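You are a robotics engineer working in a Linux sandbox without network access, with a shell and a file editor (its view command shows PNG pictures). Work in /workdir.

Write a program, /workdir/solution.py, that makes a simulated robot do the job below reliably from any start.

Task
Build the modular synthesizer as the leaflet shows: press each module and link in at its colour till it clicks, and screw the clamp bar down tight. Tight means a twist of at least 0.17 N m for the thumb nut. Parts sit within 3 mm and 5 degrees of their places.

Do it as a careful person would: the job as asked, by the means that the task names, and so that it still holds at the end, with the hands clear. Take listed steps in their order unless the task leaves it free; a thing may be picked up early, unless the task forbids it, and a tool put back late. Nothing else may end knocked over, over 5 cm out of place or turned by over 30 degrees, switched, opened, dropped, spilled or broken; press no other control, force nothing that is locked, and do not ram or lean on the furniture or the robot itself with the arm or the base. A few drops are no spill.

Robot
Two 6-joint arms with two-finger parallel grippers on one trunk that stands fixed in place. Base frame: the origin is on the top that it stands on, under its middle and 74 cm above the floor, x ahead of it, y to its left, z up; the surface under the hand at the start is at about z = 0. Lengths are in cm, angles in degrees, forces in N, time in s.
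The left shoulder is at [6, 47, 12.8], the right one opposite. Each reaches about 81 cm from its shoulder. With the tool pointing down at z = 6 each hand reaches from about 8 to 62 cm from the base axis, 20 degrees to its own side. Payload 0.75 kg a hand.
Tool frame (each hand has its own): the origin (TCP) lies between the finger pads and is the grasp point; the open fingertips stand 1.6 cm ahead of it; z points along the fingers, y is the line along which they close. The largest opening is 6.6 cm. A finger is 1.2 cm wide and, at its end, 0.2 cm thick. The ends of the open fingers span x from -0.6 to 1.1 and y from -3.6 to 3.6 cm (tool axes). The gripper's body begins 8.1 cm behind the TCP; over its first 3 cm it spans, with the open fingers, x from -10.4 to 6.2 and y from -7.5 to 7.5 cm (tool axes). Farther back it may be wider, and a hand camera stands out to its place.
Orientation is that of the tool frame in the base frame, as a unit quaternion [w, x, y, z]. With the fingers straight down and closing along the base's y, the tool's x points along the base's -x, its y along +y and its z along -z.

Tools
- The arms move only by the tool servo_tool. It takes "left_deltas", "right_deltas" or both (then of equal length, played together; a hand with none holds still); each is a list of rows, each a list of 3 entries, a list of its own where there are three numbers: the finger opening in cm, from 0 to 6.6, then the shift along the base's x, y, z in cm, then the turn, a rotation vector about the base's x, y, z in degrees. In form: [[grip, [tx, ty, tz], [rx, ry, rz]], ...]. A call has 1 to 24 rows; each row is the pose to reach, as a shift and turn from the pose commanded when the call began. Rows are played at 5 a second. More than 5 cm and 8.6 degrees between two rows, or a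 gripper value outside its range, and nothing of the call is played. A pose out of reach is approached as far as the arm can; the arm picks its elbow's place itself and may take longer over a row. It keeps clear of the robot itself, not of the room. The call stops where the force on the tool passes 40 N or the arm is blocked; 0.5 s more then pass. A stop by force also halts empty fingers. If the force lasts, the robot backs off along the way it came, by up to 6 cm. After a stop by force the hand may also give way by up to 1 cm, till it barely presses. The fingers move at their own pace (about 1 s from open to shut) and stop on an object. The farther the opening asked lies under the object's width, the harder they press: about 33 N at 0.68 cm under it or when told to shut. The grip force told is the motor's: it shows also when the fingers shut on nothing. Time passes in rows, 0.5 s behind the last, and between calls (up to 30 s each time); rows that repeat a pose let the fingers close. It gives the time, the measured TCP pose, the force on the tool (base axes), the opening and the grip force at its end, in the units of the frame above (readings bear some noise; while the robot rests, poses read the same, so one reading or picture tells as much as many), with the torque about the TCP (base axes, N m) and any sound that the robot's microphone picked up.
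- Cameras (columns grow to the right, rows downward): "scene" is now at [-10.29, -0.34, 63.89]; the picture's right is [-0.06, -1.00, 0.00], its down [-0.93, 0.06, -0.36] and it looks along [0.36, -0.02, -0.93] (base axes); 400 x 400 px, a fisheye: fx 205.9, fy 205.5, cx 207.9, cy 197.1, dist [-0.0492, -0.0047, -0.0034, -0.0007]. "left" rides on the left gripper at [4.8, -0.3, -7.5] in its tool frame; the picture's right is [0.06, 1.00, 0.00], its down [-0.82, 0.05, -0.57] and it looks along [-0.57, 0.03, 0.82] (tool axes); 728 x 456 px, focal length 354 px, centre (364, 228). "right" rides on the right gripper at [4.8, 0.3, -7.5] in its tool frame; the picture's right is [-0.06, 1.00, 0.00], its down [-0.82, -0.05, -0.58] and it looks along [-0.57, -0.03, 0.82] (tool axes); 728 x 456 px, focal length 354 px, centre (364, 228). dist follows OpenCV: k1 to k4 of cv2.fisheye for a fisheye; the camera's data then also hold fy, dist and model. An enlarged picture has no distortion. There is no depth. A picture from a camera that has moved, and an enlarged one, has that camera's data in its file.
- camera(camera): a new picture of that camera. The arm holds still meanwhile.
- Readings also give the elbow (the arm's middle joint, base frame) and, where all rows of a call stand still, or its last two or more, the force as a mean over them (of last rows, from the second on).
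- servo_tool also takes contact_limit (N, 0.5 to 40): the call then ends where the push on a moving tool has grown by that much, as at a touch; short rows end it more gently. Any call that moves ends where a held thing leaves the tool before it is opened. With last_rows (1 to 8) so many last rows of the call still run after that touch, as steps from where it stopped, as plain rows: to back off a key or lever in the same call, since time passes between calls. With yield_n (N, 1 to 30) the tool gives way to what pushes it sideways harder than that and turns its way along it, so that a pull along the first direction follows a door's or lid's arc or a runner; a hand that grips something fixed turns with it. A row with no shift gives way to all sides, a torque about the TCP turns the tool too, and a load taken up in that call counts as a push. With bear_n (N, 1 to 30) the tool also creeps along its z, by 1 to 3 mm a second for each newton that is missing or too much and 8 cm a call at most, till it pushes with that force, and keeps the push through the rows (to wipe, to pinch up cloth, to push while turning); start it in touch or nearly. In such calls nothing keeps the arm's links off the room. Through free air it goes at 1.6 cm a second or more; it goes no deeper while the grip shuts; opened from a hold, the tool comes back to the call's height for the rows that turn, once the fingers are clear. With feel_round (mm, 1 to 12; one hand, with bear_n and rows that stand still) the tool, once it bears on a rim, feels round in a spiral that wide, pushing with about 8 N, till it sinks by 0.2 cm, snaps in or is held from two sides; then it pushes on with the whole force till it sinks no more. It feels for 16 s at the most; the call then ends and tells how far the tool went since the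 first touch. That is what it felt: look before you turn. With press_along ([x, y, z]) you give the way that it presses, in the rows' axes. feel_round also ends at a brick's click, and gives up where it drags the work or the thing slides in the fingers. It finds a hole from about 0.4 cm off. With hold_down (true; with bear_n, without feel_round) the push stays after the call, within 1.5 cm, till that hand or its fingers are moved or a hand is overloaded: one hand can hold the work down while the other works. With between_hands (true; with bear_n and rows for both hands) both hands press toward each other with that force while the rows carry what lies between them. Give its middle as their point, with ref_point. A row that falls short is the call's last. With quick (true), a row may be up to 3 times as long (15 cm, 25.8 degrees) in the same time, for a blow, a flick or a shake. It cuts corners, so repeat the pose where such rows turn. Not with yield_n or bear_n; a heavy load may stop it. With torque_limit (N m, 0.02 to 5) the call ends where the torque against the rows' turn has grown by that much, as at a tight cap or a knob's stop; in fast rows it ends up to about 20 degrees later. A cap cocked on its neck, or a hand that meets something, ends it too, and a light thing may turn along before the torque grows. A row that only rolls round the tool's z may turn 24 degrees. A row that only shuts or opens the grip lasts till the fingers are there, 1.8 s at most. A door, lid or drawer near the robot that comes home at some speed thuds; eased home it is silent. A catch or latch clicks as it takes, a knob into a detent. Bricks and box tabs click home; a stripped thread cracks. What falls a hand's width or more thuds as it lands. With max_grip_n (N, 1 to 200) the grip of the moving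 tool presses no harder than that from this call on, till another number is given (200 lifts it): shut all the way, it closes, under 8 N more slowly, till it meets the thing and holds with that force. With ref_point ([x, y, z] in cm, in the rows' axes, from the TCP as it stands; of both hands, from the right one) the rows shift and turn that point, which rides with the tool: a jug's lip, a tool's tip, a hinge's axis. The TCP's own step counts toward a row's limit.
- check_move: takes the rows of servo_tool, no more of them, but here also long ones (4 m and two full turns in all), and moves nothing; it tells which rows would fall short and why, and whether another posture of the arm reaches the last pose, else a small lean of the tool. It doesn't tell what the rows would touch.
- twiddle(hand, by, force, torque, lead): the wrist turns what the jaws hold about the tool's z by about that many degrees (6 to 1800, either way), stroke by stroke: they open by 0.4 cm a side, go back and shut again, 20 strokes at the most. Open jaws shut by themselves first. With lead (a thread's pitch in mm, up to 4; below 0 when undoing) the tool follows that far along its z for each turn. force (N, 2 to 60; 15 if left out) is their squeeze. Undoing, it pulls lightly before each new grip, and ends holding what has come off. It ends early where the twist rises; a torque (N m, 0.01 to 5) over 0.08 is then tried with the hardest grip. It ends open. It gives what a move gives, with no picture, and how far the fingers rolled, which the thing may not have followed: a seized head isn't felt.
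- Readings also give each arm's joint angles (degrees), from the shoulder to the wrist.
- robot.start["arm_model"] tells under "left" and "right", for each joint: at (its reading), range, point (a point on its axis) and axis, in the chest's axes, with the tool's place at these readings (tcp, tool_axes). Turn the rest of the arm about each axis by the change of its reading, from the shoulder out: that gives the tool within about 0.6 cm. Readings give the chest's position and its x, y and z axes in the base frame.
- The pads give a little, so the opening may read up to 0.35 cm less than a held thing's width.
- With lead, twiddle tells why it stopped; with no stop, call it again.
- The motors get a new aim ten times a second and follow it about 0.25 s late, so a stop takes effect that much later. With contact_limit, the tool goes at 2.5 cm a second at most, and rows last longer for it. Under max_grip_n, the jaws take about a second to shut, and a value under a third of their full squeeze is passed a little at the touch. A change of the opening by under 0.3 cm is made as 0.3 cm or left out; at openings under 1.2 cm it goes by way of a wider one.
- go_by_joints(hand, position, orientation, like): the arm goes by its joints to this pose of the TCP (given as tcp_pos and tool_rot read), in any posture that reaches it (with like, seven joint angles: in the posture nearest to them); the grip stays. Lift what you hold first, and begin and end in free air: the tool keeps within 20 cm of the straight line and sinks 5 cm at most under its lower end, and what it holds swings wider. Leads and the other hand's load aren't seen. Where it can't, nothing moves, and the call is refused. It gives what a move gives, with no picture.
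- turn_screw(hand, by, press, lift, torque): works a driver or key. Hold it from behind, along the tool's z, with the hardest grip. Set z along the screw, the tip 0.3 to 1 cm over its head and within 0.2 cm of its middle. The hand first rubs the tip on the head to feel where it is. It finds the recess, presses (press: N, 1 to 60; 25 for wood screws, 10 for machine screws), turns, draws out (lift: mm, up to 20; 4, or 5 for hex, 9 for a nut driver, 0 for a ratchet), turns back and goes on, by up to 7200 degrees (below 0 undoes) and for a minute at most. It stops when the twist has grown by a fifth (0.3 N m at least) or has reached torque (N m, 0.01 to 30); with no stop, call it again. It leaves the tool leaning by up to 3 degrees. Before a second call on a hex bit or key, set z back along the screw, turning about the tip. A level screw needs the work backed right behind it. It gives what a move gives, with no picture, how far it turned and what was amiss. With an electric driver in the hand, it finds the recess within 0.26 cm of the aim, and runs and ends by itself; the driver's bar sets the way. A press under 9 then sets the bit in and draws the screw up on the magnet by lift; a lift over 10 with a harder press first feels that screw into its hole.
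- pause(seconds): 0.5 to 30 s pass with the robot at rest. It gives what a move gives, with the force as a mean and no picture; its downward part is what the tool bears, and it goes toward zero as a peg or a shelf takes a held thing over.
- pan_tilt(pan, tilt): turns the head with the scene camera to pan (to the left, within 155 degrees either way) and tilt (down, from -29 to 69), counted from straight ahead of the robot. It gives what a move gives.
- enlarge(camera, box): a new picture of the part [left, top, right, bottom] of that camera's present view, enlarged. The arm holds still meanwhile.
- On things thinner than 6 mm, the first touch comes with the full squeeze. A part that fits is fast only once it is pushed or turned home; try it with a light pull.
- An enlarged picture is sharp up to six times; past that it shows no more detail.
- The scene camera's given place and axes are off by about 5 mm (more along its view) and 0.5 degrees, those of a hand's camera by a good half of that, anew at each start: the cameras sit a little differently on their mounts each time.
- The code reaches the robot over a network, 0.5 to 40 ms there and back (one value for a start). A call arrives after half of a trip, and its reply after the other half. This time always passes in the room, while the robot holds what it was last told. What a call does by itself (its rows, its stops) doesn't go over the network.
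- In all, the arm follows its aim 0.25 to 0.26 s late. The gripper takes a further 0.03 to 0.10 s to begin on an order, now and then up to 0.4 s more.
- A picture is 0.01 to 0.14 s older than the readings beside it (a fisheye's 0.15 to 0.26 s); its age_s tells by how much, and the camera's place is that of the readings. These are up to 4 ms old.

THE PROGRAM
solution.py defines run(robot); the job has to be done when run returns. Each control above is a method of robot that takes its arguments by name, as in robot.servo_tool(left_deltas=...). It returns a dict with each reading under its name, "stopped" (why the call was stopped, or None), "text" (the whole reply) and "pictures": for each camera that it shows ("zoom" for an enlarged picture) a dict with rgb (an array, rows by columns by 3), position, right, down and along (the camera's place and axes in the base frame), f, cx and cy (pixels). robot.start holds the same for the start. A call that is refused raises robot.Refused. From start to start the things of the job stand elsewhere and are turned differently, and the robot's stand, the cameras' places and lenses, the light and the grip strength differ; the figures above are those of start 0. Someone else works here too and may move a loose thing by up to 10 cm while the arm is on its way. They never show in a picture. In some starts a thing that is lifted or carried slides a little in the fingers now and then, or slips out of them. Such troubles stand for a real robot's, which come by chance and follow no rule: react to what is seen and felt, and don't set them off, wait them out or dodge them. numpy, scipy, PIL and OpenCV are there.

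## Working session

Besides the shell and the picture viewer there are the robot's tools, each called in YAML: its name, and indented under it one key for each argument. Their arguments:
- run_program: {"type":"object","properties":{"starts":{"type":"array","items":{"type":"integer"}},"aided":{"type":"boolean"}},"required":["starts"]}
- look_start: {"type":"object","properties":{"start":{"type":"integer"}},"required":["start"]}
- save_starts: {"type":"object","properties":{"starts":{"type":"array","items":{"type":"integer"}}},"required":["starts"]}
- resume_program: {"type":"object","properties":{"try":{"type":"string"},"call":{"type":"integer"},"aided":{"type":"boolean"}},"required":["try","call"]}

Start 0 reads:
time_s: 0.0
left_tcp_pos: [29.07, 34.82, 28.62]
left_tool_rot: [-0.008, 0.0, 1.0, 0.004]
left_contact_force: [-0.2, 0.5, -0.3]
left_ft_torque: [-0.02, -0.01, 0.01]
left_width: 6.59
left_grip_force: 0.1
left_joint angles: [27.8, -17.0, 0.0, 96.7, 0.0, 101.4, 27.7]
left_elbow: [3.29, 48.41, 43.22]
right_tcp_pos: [28.67, -1.83, 23.34]
right_tool_rot: [-0.006, -0.004, 1.0, -0.01]
right_contact_force: [-0.9, -2.2, -3.0]
right_ft_torque: [0.03, 0.01, 0.01]
right_width: 6.59
right_grip_force: 0.0
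right_joint angles: [63.3, 36.9, 0.0, 33.4, 0.1, 111.1, 62.8]
right_elbow: [16.21, -26.61, 33.2]
chest position: [-0.0, 0.01, 12.8]
chest axes: [[1.0, 0.0, 0.0], [0.0, 1.0, 0.0], [0.0, 0.0, 1.0]]
head pan, tilt: [-3.4, 68.8]
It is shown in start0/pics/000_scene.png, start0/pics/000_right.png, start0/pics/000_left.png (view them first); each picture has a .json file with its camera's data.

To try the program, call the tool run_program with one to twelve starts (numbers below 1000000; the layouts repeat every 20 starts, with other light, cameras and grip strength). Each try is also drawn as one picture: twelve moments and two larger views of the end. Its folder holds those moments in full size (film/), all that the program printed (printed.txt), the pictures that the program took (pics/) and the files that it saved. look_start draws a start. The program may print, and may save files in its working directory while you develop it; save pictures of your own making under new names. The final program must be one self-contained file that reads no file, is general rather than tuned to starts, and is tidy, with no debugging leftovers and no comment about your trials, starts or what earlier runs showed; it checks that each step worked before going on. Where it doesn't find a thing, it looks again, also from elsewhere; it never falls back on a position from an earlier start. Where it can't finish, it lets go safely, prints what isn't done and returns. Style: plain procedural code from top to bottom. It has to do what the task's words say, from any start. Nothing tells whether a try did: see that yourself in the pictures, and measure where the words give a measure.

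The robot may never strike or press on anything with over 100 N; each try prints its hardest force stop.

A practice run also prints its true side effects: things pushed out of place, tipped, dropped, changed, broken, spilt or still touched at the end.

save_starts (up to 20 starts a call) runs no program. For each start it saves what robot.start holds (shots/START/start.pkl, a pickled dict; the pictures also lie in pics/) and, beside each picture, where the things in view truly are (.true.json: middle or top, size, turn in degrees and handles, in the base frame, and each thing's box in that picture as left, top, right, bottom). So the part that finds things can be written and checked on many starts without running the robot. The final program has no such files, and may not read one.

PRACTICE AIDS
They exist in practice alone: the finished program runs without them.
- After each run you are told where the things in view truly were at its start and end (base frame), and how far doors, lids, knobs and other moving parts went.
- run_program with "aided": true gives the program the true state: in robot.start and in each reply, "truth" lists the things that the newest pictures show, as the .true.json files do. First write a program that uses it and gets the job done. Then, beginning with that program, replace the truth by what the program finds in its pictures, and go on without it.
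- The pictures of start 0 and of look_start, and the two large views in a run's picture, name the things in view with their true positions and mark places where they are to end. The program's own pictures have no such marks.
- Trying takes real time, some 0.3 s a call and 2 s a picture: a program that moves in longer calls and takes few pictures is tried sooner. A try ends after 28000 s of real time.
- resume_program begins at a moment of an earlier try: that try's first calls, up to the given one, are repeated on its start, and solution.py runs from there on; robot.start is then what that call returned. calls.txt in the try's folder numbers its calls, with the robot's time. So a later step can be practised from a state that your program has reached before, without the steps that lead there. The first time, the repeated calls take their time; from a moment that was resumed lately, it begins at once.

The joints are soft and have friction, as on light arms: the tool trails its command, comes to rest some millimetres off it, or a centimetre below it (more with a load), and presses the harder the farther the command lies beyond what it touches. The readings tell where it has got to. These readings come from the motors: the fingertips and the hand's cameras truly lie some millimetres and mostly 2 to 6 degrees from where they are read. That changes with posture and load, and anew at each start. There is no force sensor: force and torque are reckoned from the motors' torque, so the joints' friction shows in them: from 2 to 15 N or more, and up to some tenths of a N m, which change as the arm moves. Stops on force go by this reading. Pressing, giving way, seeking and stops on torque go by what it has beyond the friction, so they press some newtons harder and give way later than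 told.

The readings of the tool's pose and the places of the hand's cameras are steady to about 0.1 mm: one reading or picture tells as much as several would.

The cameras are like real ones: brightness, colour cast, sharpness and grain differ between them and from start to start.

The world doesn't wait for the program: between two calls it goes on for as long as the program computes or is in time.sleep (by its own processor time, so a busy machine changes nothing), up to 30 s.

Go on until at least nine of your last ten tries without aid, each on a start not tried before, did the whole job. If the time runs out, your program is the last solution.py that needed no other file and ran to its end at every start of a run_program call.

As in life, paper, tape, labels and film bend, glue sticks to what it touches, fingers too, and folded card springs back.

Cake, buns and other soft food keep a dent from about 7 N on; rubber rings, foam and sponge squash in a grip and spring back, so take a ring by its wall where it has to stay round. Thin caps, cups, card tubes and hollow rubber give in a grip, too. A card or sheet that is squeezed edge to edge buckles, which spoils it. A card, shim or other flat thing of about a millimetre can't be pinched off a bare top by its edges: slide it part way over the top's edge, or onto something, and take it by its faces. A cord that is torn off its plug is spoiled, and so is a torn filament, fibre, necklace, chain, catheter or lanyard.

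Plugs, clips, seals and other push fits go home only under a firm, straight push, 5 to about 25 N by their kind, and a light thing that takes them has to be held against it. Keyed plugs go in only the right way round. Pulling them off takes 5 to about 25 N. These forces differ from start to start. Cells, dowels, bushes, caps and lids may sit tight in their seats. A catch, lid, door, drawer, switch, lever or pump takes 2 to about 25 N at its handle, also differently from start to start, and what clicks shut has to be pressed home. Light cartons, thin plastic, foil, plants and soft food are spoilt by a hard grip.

```bash
cd /workdir; ls -laR . | head -50; cat start0/pics/*.json; nproc; free -g; python3 -c "import cv2, scipy, numpy, PIL; print(cv2.__version__, scipy.__version__, numpy.__version__, PIL.__version__)"; python3 --version
```

```text
.:
total 16
drwxr-xr-x  4 agent agent 4096 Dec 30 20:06 .
drwxr-xr-x 22 root  root  4096 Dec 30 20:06 ..
drwxr-xr-x  2 agent agent 4096 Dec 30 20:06 pics
drwxr-xr-x  3 agent agent 4096 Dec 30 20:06 start0

./pics:
total 8
drwxr-xr-x 2 agent agent 4096 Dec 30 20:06 .
drwxr-xr-x 4 agent agent 4096 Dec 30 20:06 ..

./start0:
total 12
drwxr-xr-x 3 agent agent 4096 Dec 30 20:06 .
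drwxr-xr-x 4 agent agent 4096 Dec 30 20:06 ..
drwxr-xr-x 2 agent agent 4096 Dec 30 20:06 pics

./start0/pics:
total 1160
drwxr-xr-x 2 agent agent   4096 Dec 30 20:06 .
drwxr-xr-x 3 agent agent   4096 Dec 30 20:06 ..
-rw-r--r-- 1 agent agent    194 Jan  1  1970 000_left.json
-rw-r--r-- 1 agent agent 408548 Jan  1  1970 000_left.png
-rw-r--r-- 1 agent agent    196 Jan  1  1970 000_right.json
-rw-r--r-- 1 agent agent 492073 Jan  1  1970 000_right.png
-rw-r--r-- 1 agent agent    275 Jan  1  1970 000_scene.json
-rw-r--r-- 1 agent agent 258239 Jan  1  1970 000_scene.png
{"position": [24.36, 34.42, 36.2], "right": [-0.0576, 0.9983, 0.0106], "down": [0.8271, 0.0418, 0.5606], "along": [0.5591, 0.0411, -0.8281], "f": 353.8, "cx": 364.0, "cy": 228.0, "age_s": 0.112}{"position": [24.04, -1.47, 30.89], "right": [0.0529, 0.9983, -0.0212], "down": [0.8246, -0.0317, 0.5649], "along": [0.5632, -0.0474, -0.8249], "f": 353.8, "cx": 364.0, "cy": 228.0, "age_s": 0.11}{"position": [-10.29, -0.34, 63.89], "right": [-0.0593, -0.9982, 0.0], "down": [-0.9304, 0.0552, -0.3624], "along": [0.3617, -0.0215, -0.932], "f": 205.9, "cx": 207.9, "cy": 197.1, "fy": 205.5, "dist": [-0.0492, -0.0047, -0.0034, -0.0007], "model": "fisheye", "age_s": 0.215}2
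               total        used        free      shared  buff/cache   available
Mem:               3           0           3           0           0           3
Swap:              0           0           0
4.12.0 1.16.1 2.3.5 12.3.0
Python 3.13.15
```

View /workdir/start0/pics/000_scene.png

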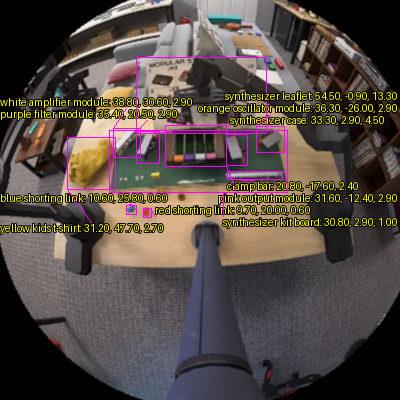

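View /workdir/start0/pics/000_right.png

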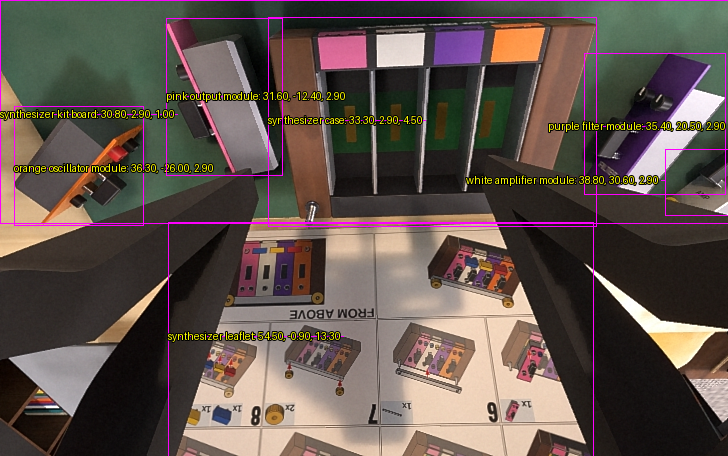

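View /workdir/start0/pics/000_left.png

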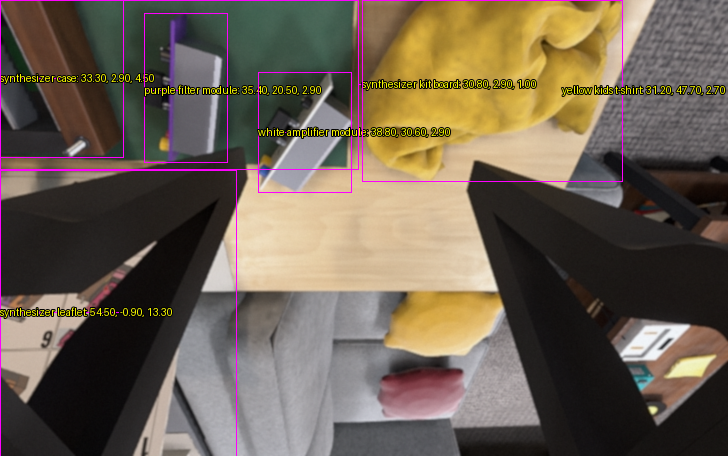

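save_starts:
  starts: [0,1,2,3,4,5,6,7,8,9,10,11,12,13,14,15,16,17,18,19]

```text
shots/0: start.pkl, pics/000_scene.true.json, pics/000_right.true.json, pics/000_left.true.json
shots/1: start.pkl, pics/000_scene.true.json, pics/000_right.true.json, pics/000_left.true.json
shots/2: start.pkl, pics/000_scene.true.json, pics/000_right.true.json, pics/000_left.true.json
shots/3: start.pkl, pics/000_scene.true.json, pics/000_right.true.json, pics/000_left.true.json
shots/4: start.pkl, pics/000_scene.true.json, pics/000_right.true.json, pics/000_left.true.json
shots/5: start.pkl, pics/000_scene.true.json, pics/000_right.true.json, pics/000_left.true.json
shots/6: start.pkl, pics/000_scene.true.json, pics/000_right.true.json, pics/000_left.true.json
shots/7: start.pkl, pics/000_scene.true.json, pics/000_right.true.json, pics/000_left.true.json
shots/8: start.pkl, pics/000_scene.true.json, pics/000_right.true.json, pics/000_left.true.json
shots/9: start.pkl, pics/000_scene.true.json, pics/000_right.true.json, pics/000_left.true.json
shots/10: start.pkl, pics/000_scene.true.json, pics/000_right.true.json, pics/000_left.true.json
shots/11: start.pkl, pics/000_scene.true.json, pics/000_right.true.json, pics/000_left.true.json
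shots/12: start.pkl, pics/000_scene.true.json, pics/000_right.true.json, pics/000_left.true.json
shots/13: start.pkl, pics/000_scene.true.json, pics/000_right.true.json, pics/000_left.true.json
shots/14: start.pkl, pics/000_scene.true.json, pics/000_right.true.json, pics/000_left.true.json
shots/15: start.pkl, pics/000_scene.true.json, pics/000_right.true.json, pics/000_left.true.json
shots/16: start.pkl, pics/000_scene.true.json, pics/000_right.true.json, pics/000_left.true.json
shots/17: start.pkl, pics/000_scene.true.json, pics/000_right.true.json, pics/000_left.true.json
shots/18: start.pkl, pics/000_scene.true.json, pics/000_right.true.json, pics/000_left.true.json
shots/19: start.pkl, pics/000_scene.true.json, pics/000_right.true.json, pics/000_left.true.json
```

look_start:
  start: 1

```text
time_s: 0.0
left_tcp_pos: [31.12, 28.02, 30.59]
left_tool_rot: [-0.008, 0.001, 1.0, 0.006]
left_contact_force: [0.8, 1.2, 0.3]
left_ft_torque: [-0.02, -0.02, 0.0]
left_width: 6.61
left_grip_force: 0.1
left_joint angles: [37.0, -6.0, 0.0, 81.9, 0.0, 105.2, 36.9]
left_elbow: [8.18, 45.31, 43.31]
right_tcp_pos: [34.94, -4.41, 23.67]
right_tool_rot: [-0.004, -0.004, 1.0, -0.006]
right_contact_force: [0.1, 0.4, 0.0]
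right_ft_torque: [-0.05, -0.01, 0.02]
right_width: 6.61
right_grip_force: 0.0
right_joint angles: [55.8, 42.3, 0.0, 22.8, 0.1, 115.8, 55.3]
right_elbow: [19.81, -26.7, 31.0]
chest position: [0.01, 0.01, 12.8]
chest axes: [[1.0, 0.0, 0.0], [0.0, 1.0, 0.0], [0.0, 0.0, 1.0]]
head pan, tilt: [-10.9, 45.3]
pictures: runs/002_start1/pics/000_scene.png, runs/002_start1/pics/000_right.png, runs/002_start1/pics/000_left.png
```

```bash
cd /workdir; ls -R shots/0 runs; cat shots/0/pics/000_scene.true.json; echo; python3 -c "
import pickle
s=pickle.load(open('shots/0/start.pkl','rb'))
for k,v in s.items():
    if k=='pictures':
        for c,p in v.items(): print(c,{a:(b if a!='rgb' else b.shape) for a,b in p.items()})
    else: print(k,repr(v))
"
```

```text
runs:
002_start1

runs/002_start1:
pics

runs/002_start1/pics:
000_left.json
000_left.png
000_right.json
000_right.png
000_scene.json
000_scene.png

shots/0:
pics
start.pkl

shots/0/pics:
000_left.json
000_left.png
000_left.true.json
000_right.json
000_right.png
000_right.true.json
000_scene.json
000_scene.png
000_scene.true.json
{"time_s": 0.0, "things": [{"name": "synthesizer case", "centre": [33.3, 2.9, 4.5], "size": [20.6, 14.0, 6.7], "yaw": -90.0, "tilt": 0, "foot_top_z": [1.1, 7.8], "box": [165, 125, 226, 166]}, {"name": "clamp bar", "centre": [20.8, -17.6, 2.4], "size": [20.0, 1.4, 0.9], "yaw": -90.0, "tilt": 0, "foot_top_z": [1.9, 2.8], "box": [227, 171, 282, 179]}, {"name": "orange oscillator module", "centre": [36.3, -26.0, 2.9], "size": [3.6, 12.8, 6.0], "yaw": -144.0, "tilt": 86, "foot_top_z": [0.9, 4.9], "box": [256, 126, 284, 152]}, {"name": "purple filter module", "centre": [35.4, 20.5, 2.9], "size": [3.6, 12.8, 6.0], "yaw": 75.0, "tilt": 86, "foot_top_z": [0.9, 4.9], "box": [136, 131, 159, 163]}, {"name": "white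 amplifier module", "centre": [38.8, 30.6, 2.9], "size": [3.6, 12.8, 6.0], "yaw": 56.0, "tilt": 86, "foot_top_z": [0.9, 4.9], "box": [113, 128, 140, 157]}, {"name": "pink output module", "centre": [31.6, -12.4, 2.9], "size": [3.6, 12.8, 6.0], "yaw": 98.0, "tilt": 86, "foot_top_z": [0.9, 4.9], "box": [226, 134, 247, 165]}, {"name": "red shorting link", "centre": [9.7, 20.0, 0.6], "size": [3.0, 1.2, 2.6], "yaw": 174.0, "tilt": 90, "foot_top_z": [0.0, 1.2], "box": [143, 208, 151, 217]}, {"name": "blue shorting link", "centre": [10.6, 25.8, 0.6], "size": [3.0, 1.2, 2.6], "yaw": 124.0, "tilt": 90, "foot_top_z": [0.0, 1.2], "box": [126, 205, 136, 214]}, {"name": "synthesizer kit board", "centre": [30.8, 2.9, 1.0], "size": [66.0, 25.0, 1.9], "yaw": -90.0, "tilt": 0, "foot_top_z": [0.0, 1.9], "box": [109, 130, 287, 192]}, {"name": "yellow kids t-shirt", "centre": [31.2, 47.7, 2.7], "corners": [[20.3, 48.0, 0.3], [38.0, 37.0, 4.3], [44.6, 45.6, 0.6], [27.8, 60.2, 0.5]], "top_z": 8.7, "own_corners": [[24.3, 49.2, 0.1], [37.8, 58.7, 0.7], [38.8, 45.0, 0.2], [31.0, 46.4, 0.1]], "lies_open": 0.2, "neck": [37.4, 44.9, 0.6], "box": [67, 137, 115, 189]}, {"name": "synthesizer leaflet", "centre": [54.5, -0.9, 13.3], "size": [42.0, 19.3, 26.5], "yaw": -90.0, "tilt": 0, "foot_top_z": [0.0, 26.5], "box": [136, 57, 266, 133]}]}
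stopped None
text 'time_s: 0.0\nleft_tcp_pos: [29.07, 34.82, 28.62]\nleft_tool_rot: [-0.008, 0.0, 1.0, 0.004]\nleft_contact_force: [-0.2, 0.5, -0.3]\nleft_ft_torque: [-0.02, -0.01, 0.01]\nleft_width: 6.59\nleft_grip_force: 0.1\nleft_joint angles: [27.8, -17.0, 0.0, 96.7, 0.0, 101.4, 27.7]\nleft_elbow: [3.29, 48.41, 43.22]\nright_tcp_pos: [28.67, -1.83, 23.34]\nright_tool_rot: [-0.006, -0.004, 1.0, -0.01]\nright_contact_force: [-0.9, -2.2, -3.0]\nright_ft_torque: [0.03, 0.01, 0.01]\nright_width: 6.59\nright_grip_force: 0.0\nright_joint angles: [63.3, 36.9, 0.0, 33.4, 0.1, 111.1, 62.8]\nright_elbow: [16.21, -26.61, 33.2]\nchest position: [-0.0, 0.01, 12.8]\nchest axes: [[1.0, 0.0, 0.0], [0.0, 1.0, 0.0], [0.0, 0.0, 1.0]]\nhead pan, tilt: [-3.4, 68.8]'
time_s 0.0
left_tcp_pos [29.07, 34.82, 28.62]
left_tool_rot [-0.008, 0.0, 1.0, 0.004]
left_contact_force [-0.2, 0.5, -0.3]
left_ft_torque [-0.02, -0.01, 0.01]
left_width 6.59
left_grip_force 0.1
left_joint angles [27.8, -17.0, 0.0, 96.7, 0.0, 101.4, 27.7]
left_elbow [3.29, 48.41, 43.22]
right_tcp_pos [28.67, -1.83, 23.34]
right_tool_rot [-0.006, -0.004, 1.0, -0.01]
right_contact_force [-0.9, -2.2, -3.0]
right_ft_torque [0.03, 0.01, 0.01]
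right_width 6.59
right_grip_force 0.0
right_joint angles [63.3, 36.9, 0.0, 33.4, 0.1, 111.1, 62.8]
right_elbow [16.21, -26.61, 33.2]
chest position [-0.0, 0.01, 12.8]
chest axes [[1.0, 0.0, 0.0], [0.0, 1.0, 0.0], [0.0, 0.0, 1.0]]
head pan, tilt [-3.4, 68.8]
scene {'position': array([-10.29,  -0.34,  63.89]), 'right': array([-0.0593, -0.9982,  0.    ]), 'down': array([-0.9304,  0.0552, -0.3624]), 'along': array([ 0.3617, -0.0215, -0.932 ]), 'f': 205.9, 'cx': 207.9, 'cy': 197.1, 'fy': 205.5, 'dist': array([-0.0492, -0.0047, -0.0034, -0.0007]), 'model': 'fisheye', 'age_s': 0.215, 'rgb': (400, 400, 3)}
right {'position': array([24.04, -1.47, 30.89]), 'right': array([ 0.0529,  0.9983, -0.0212]), 'down': array([ 0.8246, -0.0317,  0.5649]), 'along': array([ 0.5632, -0.0474, -0.8249]), 'f': 353.8, 'cx': 364.0, 'cy': 228.0, 'age_s': 0.11, 'rgb': (456, 728, 3)}
left {'position': array([24.36, 34.42, 36.2 ]), 'right': array([-0.0576,  0.9983,  0.0106]), 'down': array([0.8271, 0.0418, 0.5606]), 'along': array([ 0.5591,  0.0411, -0.8281]), 'f': 353.8, 'cx': 364.0, 'cy': 228.0, 'age_s': 0.112, 'rgb': (456, 728, 3)}
arm_model {'left': {'at': [27.84, -16.96, 0.0, 96.73, -0.01, 101.35, 27.75], 'range': [[-175.0, 175.0], [-104.0, 70.0], [0.0, 0.0], [2.0, 178.0], [-175.0, 175.0], [-105.0, 126.0], [-175.0, 175.0]], 'point': [[6.0, 47.0, -4.8], [6.0, 47.0, 0.0], [6.0, 47.0, 0.0], [3.3, 48.43, 30.44], [20.7, 39.23, 33.99], [29.41, 34.64, 35.76], [29.22, 34.74, 25.29]], 'axis': [[0.0, 0.0, -1.0], [0.467, 0.8842, 0.0], [0.0, 0.0, 0.0], [0.467, 0.8842, 0.0], [-0.8702, 0.4596, -0.1775], [0.467, 0.8843, 0.0002], [0.0173, -0.0093, 0.9998]], 'slides': [False, False, False, False, False, False, False], 'tcp': [29.07, 34.82, 15.79], 'tool_axes': [[-0.9999, 0.0007, 0.0165], [0.0009, 1.0, 0.0093], [-0.0165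, 0.0093, -0.9998]]}, 'right': {'at': [63.32, 36.94, 0.0, 33.38, 0.11, 111.07, 62.83], 'range': [[-175.0, 175.0], [-104.0, 70.0], [0.0, 0.0], [2.0, 178.0], [-175.0, 175.0], [-105.0, 126.0], [-175.0, 175.0]], 'point': [[6.0, -47.0, -4.8], [6.0, -47.0, 0.0], [6.0, -47.0, 0.0], [16.23, -26.64, 20.4], [24.69, -9.81, 27.14], [28.92, -1.4, 30.51], [28.79, -1.62, 20.04]], 'axis': [[0.0, 0.0, 1.0], [-0.8935, 0.4491, 0.0], [0.0, 0.0, 0.0], [-0.8935, 0.4491, 0.0], [0.4228, 0.8413, 0.3368], [-0.8938, 0.4485, 0.0018], [-0.0125, -0.0209, -0.9997]], 'slides': [False, False, False, False, False, False, False], 'tcp': [28.68, -1.82, 10.54], 'tool_axes': [[-0.9999, -0.0082, 0.0119], [-0.0084, 0.9997, -0.0208], [-0.0117, -0.0209, -0.9997]]}}
```

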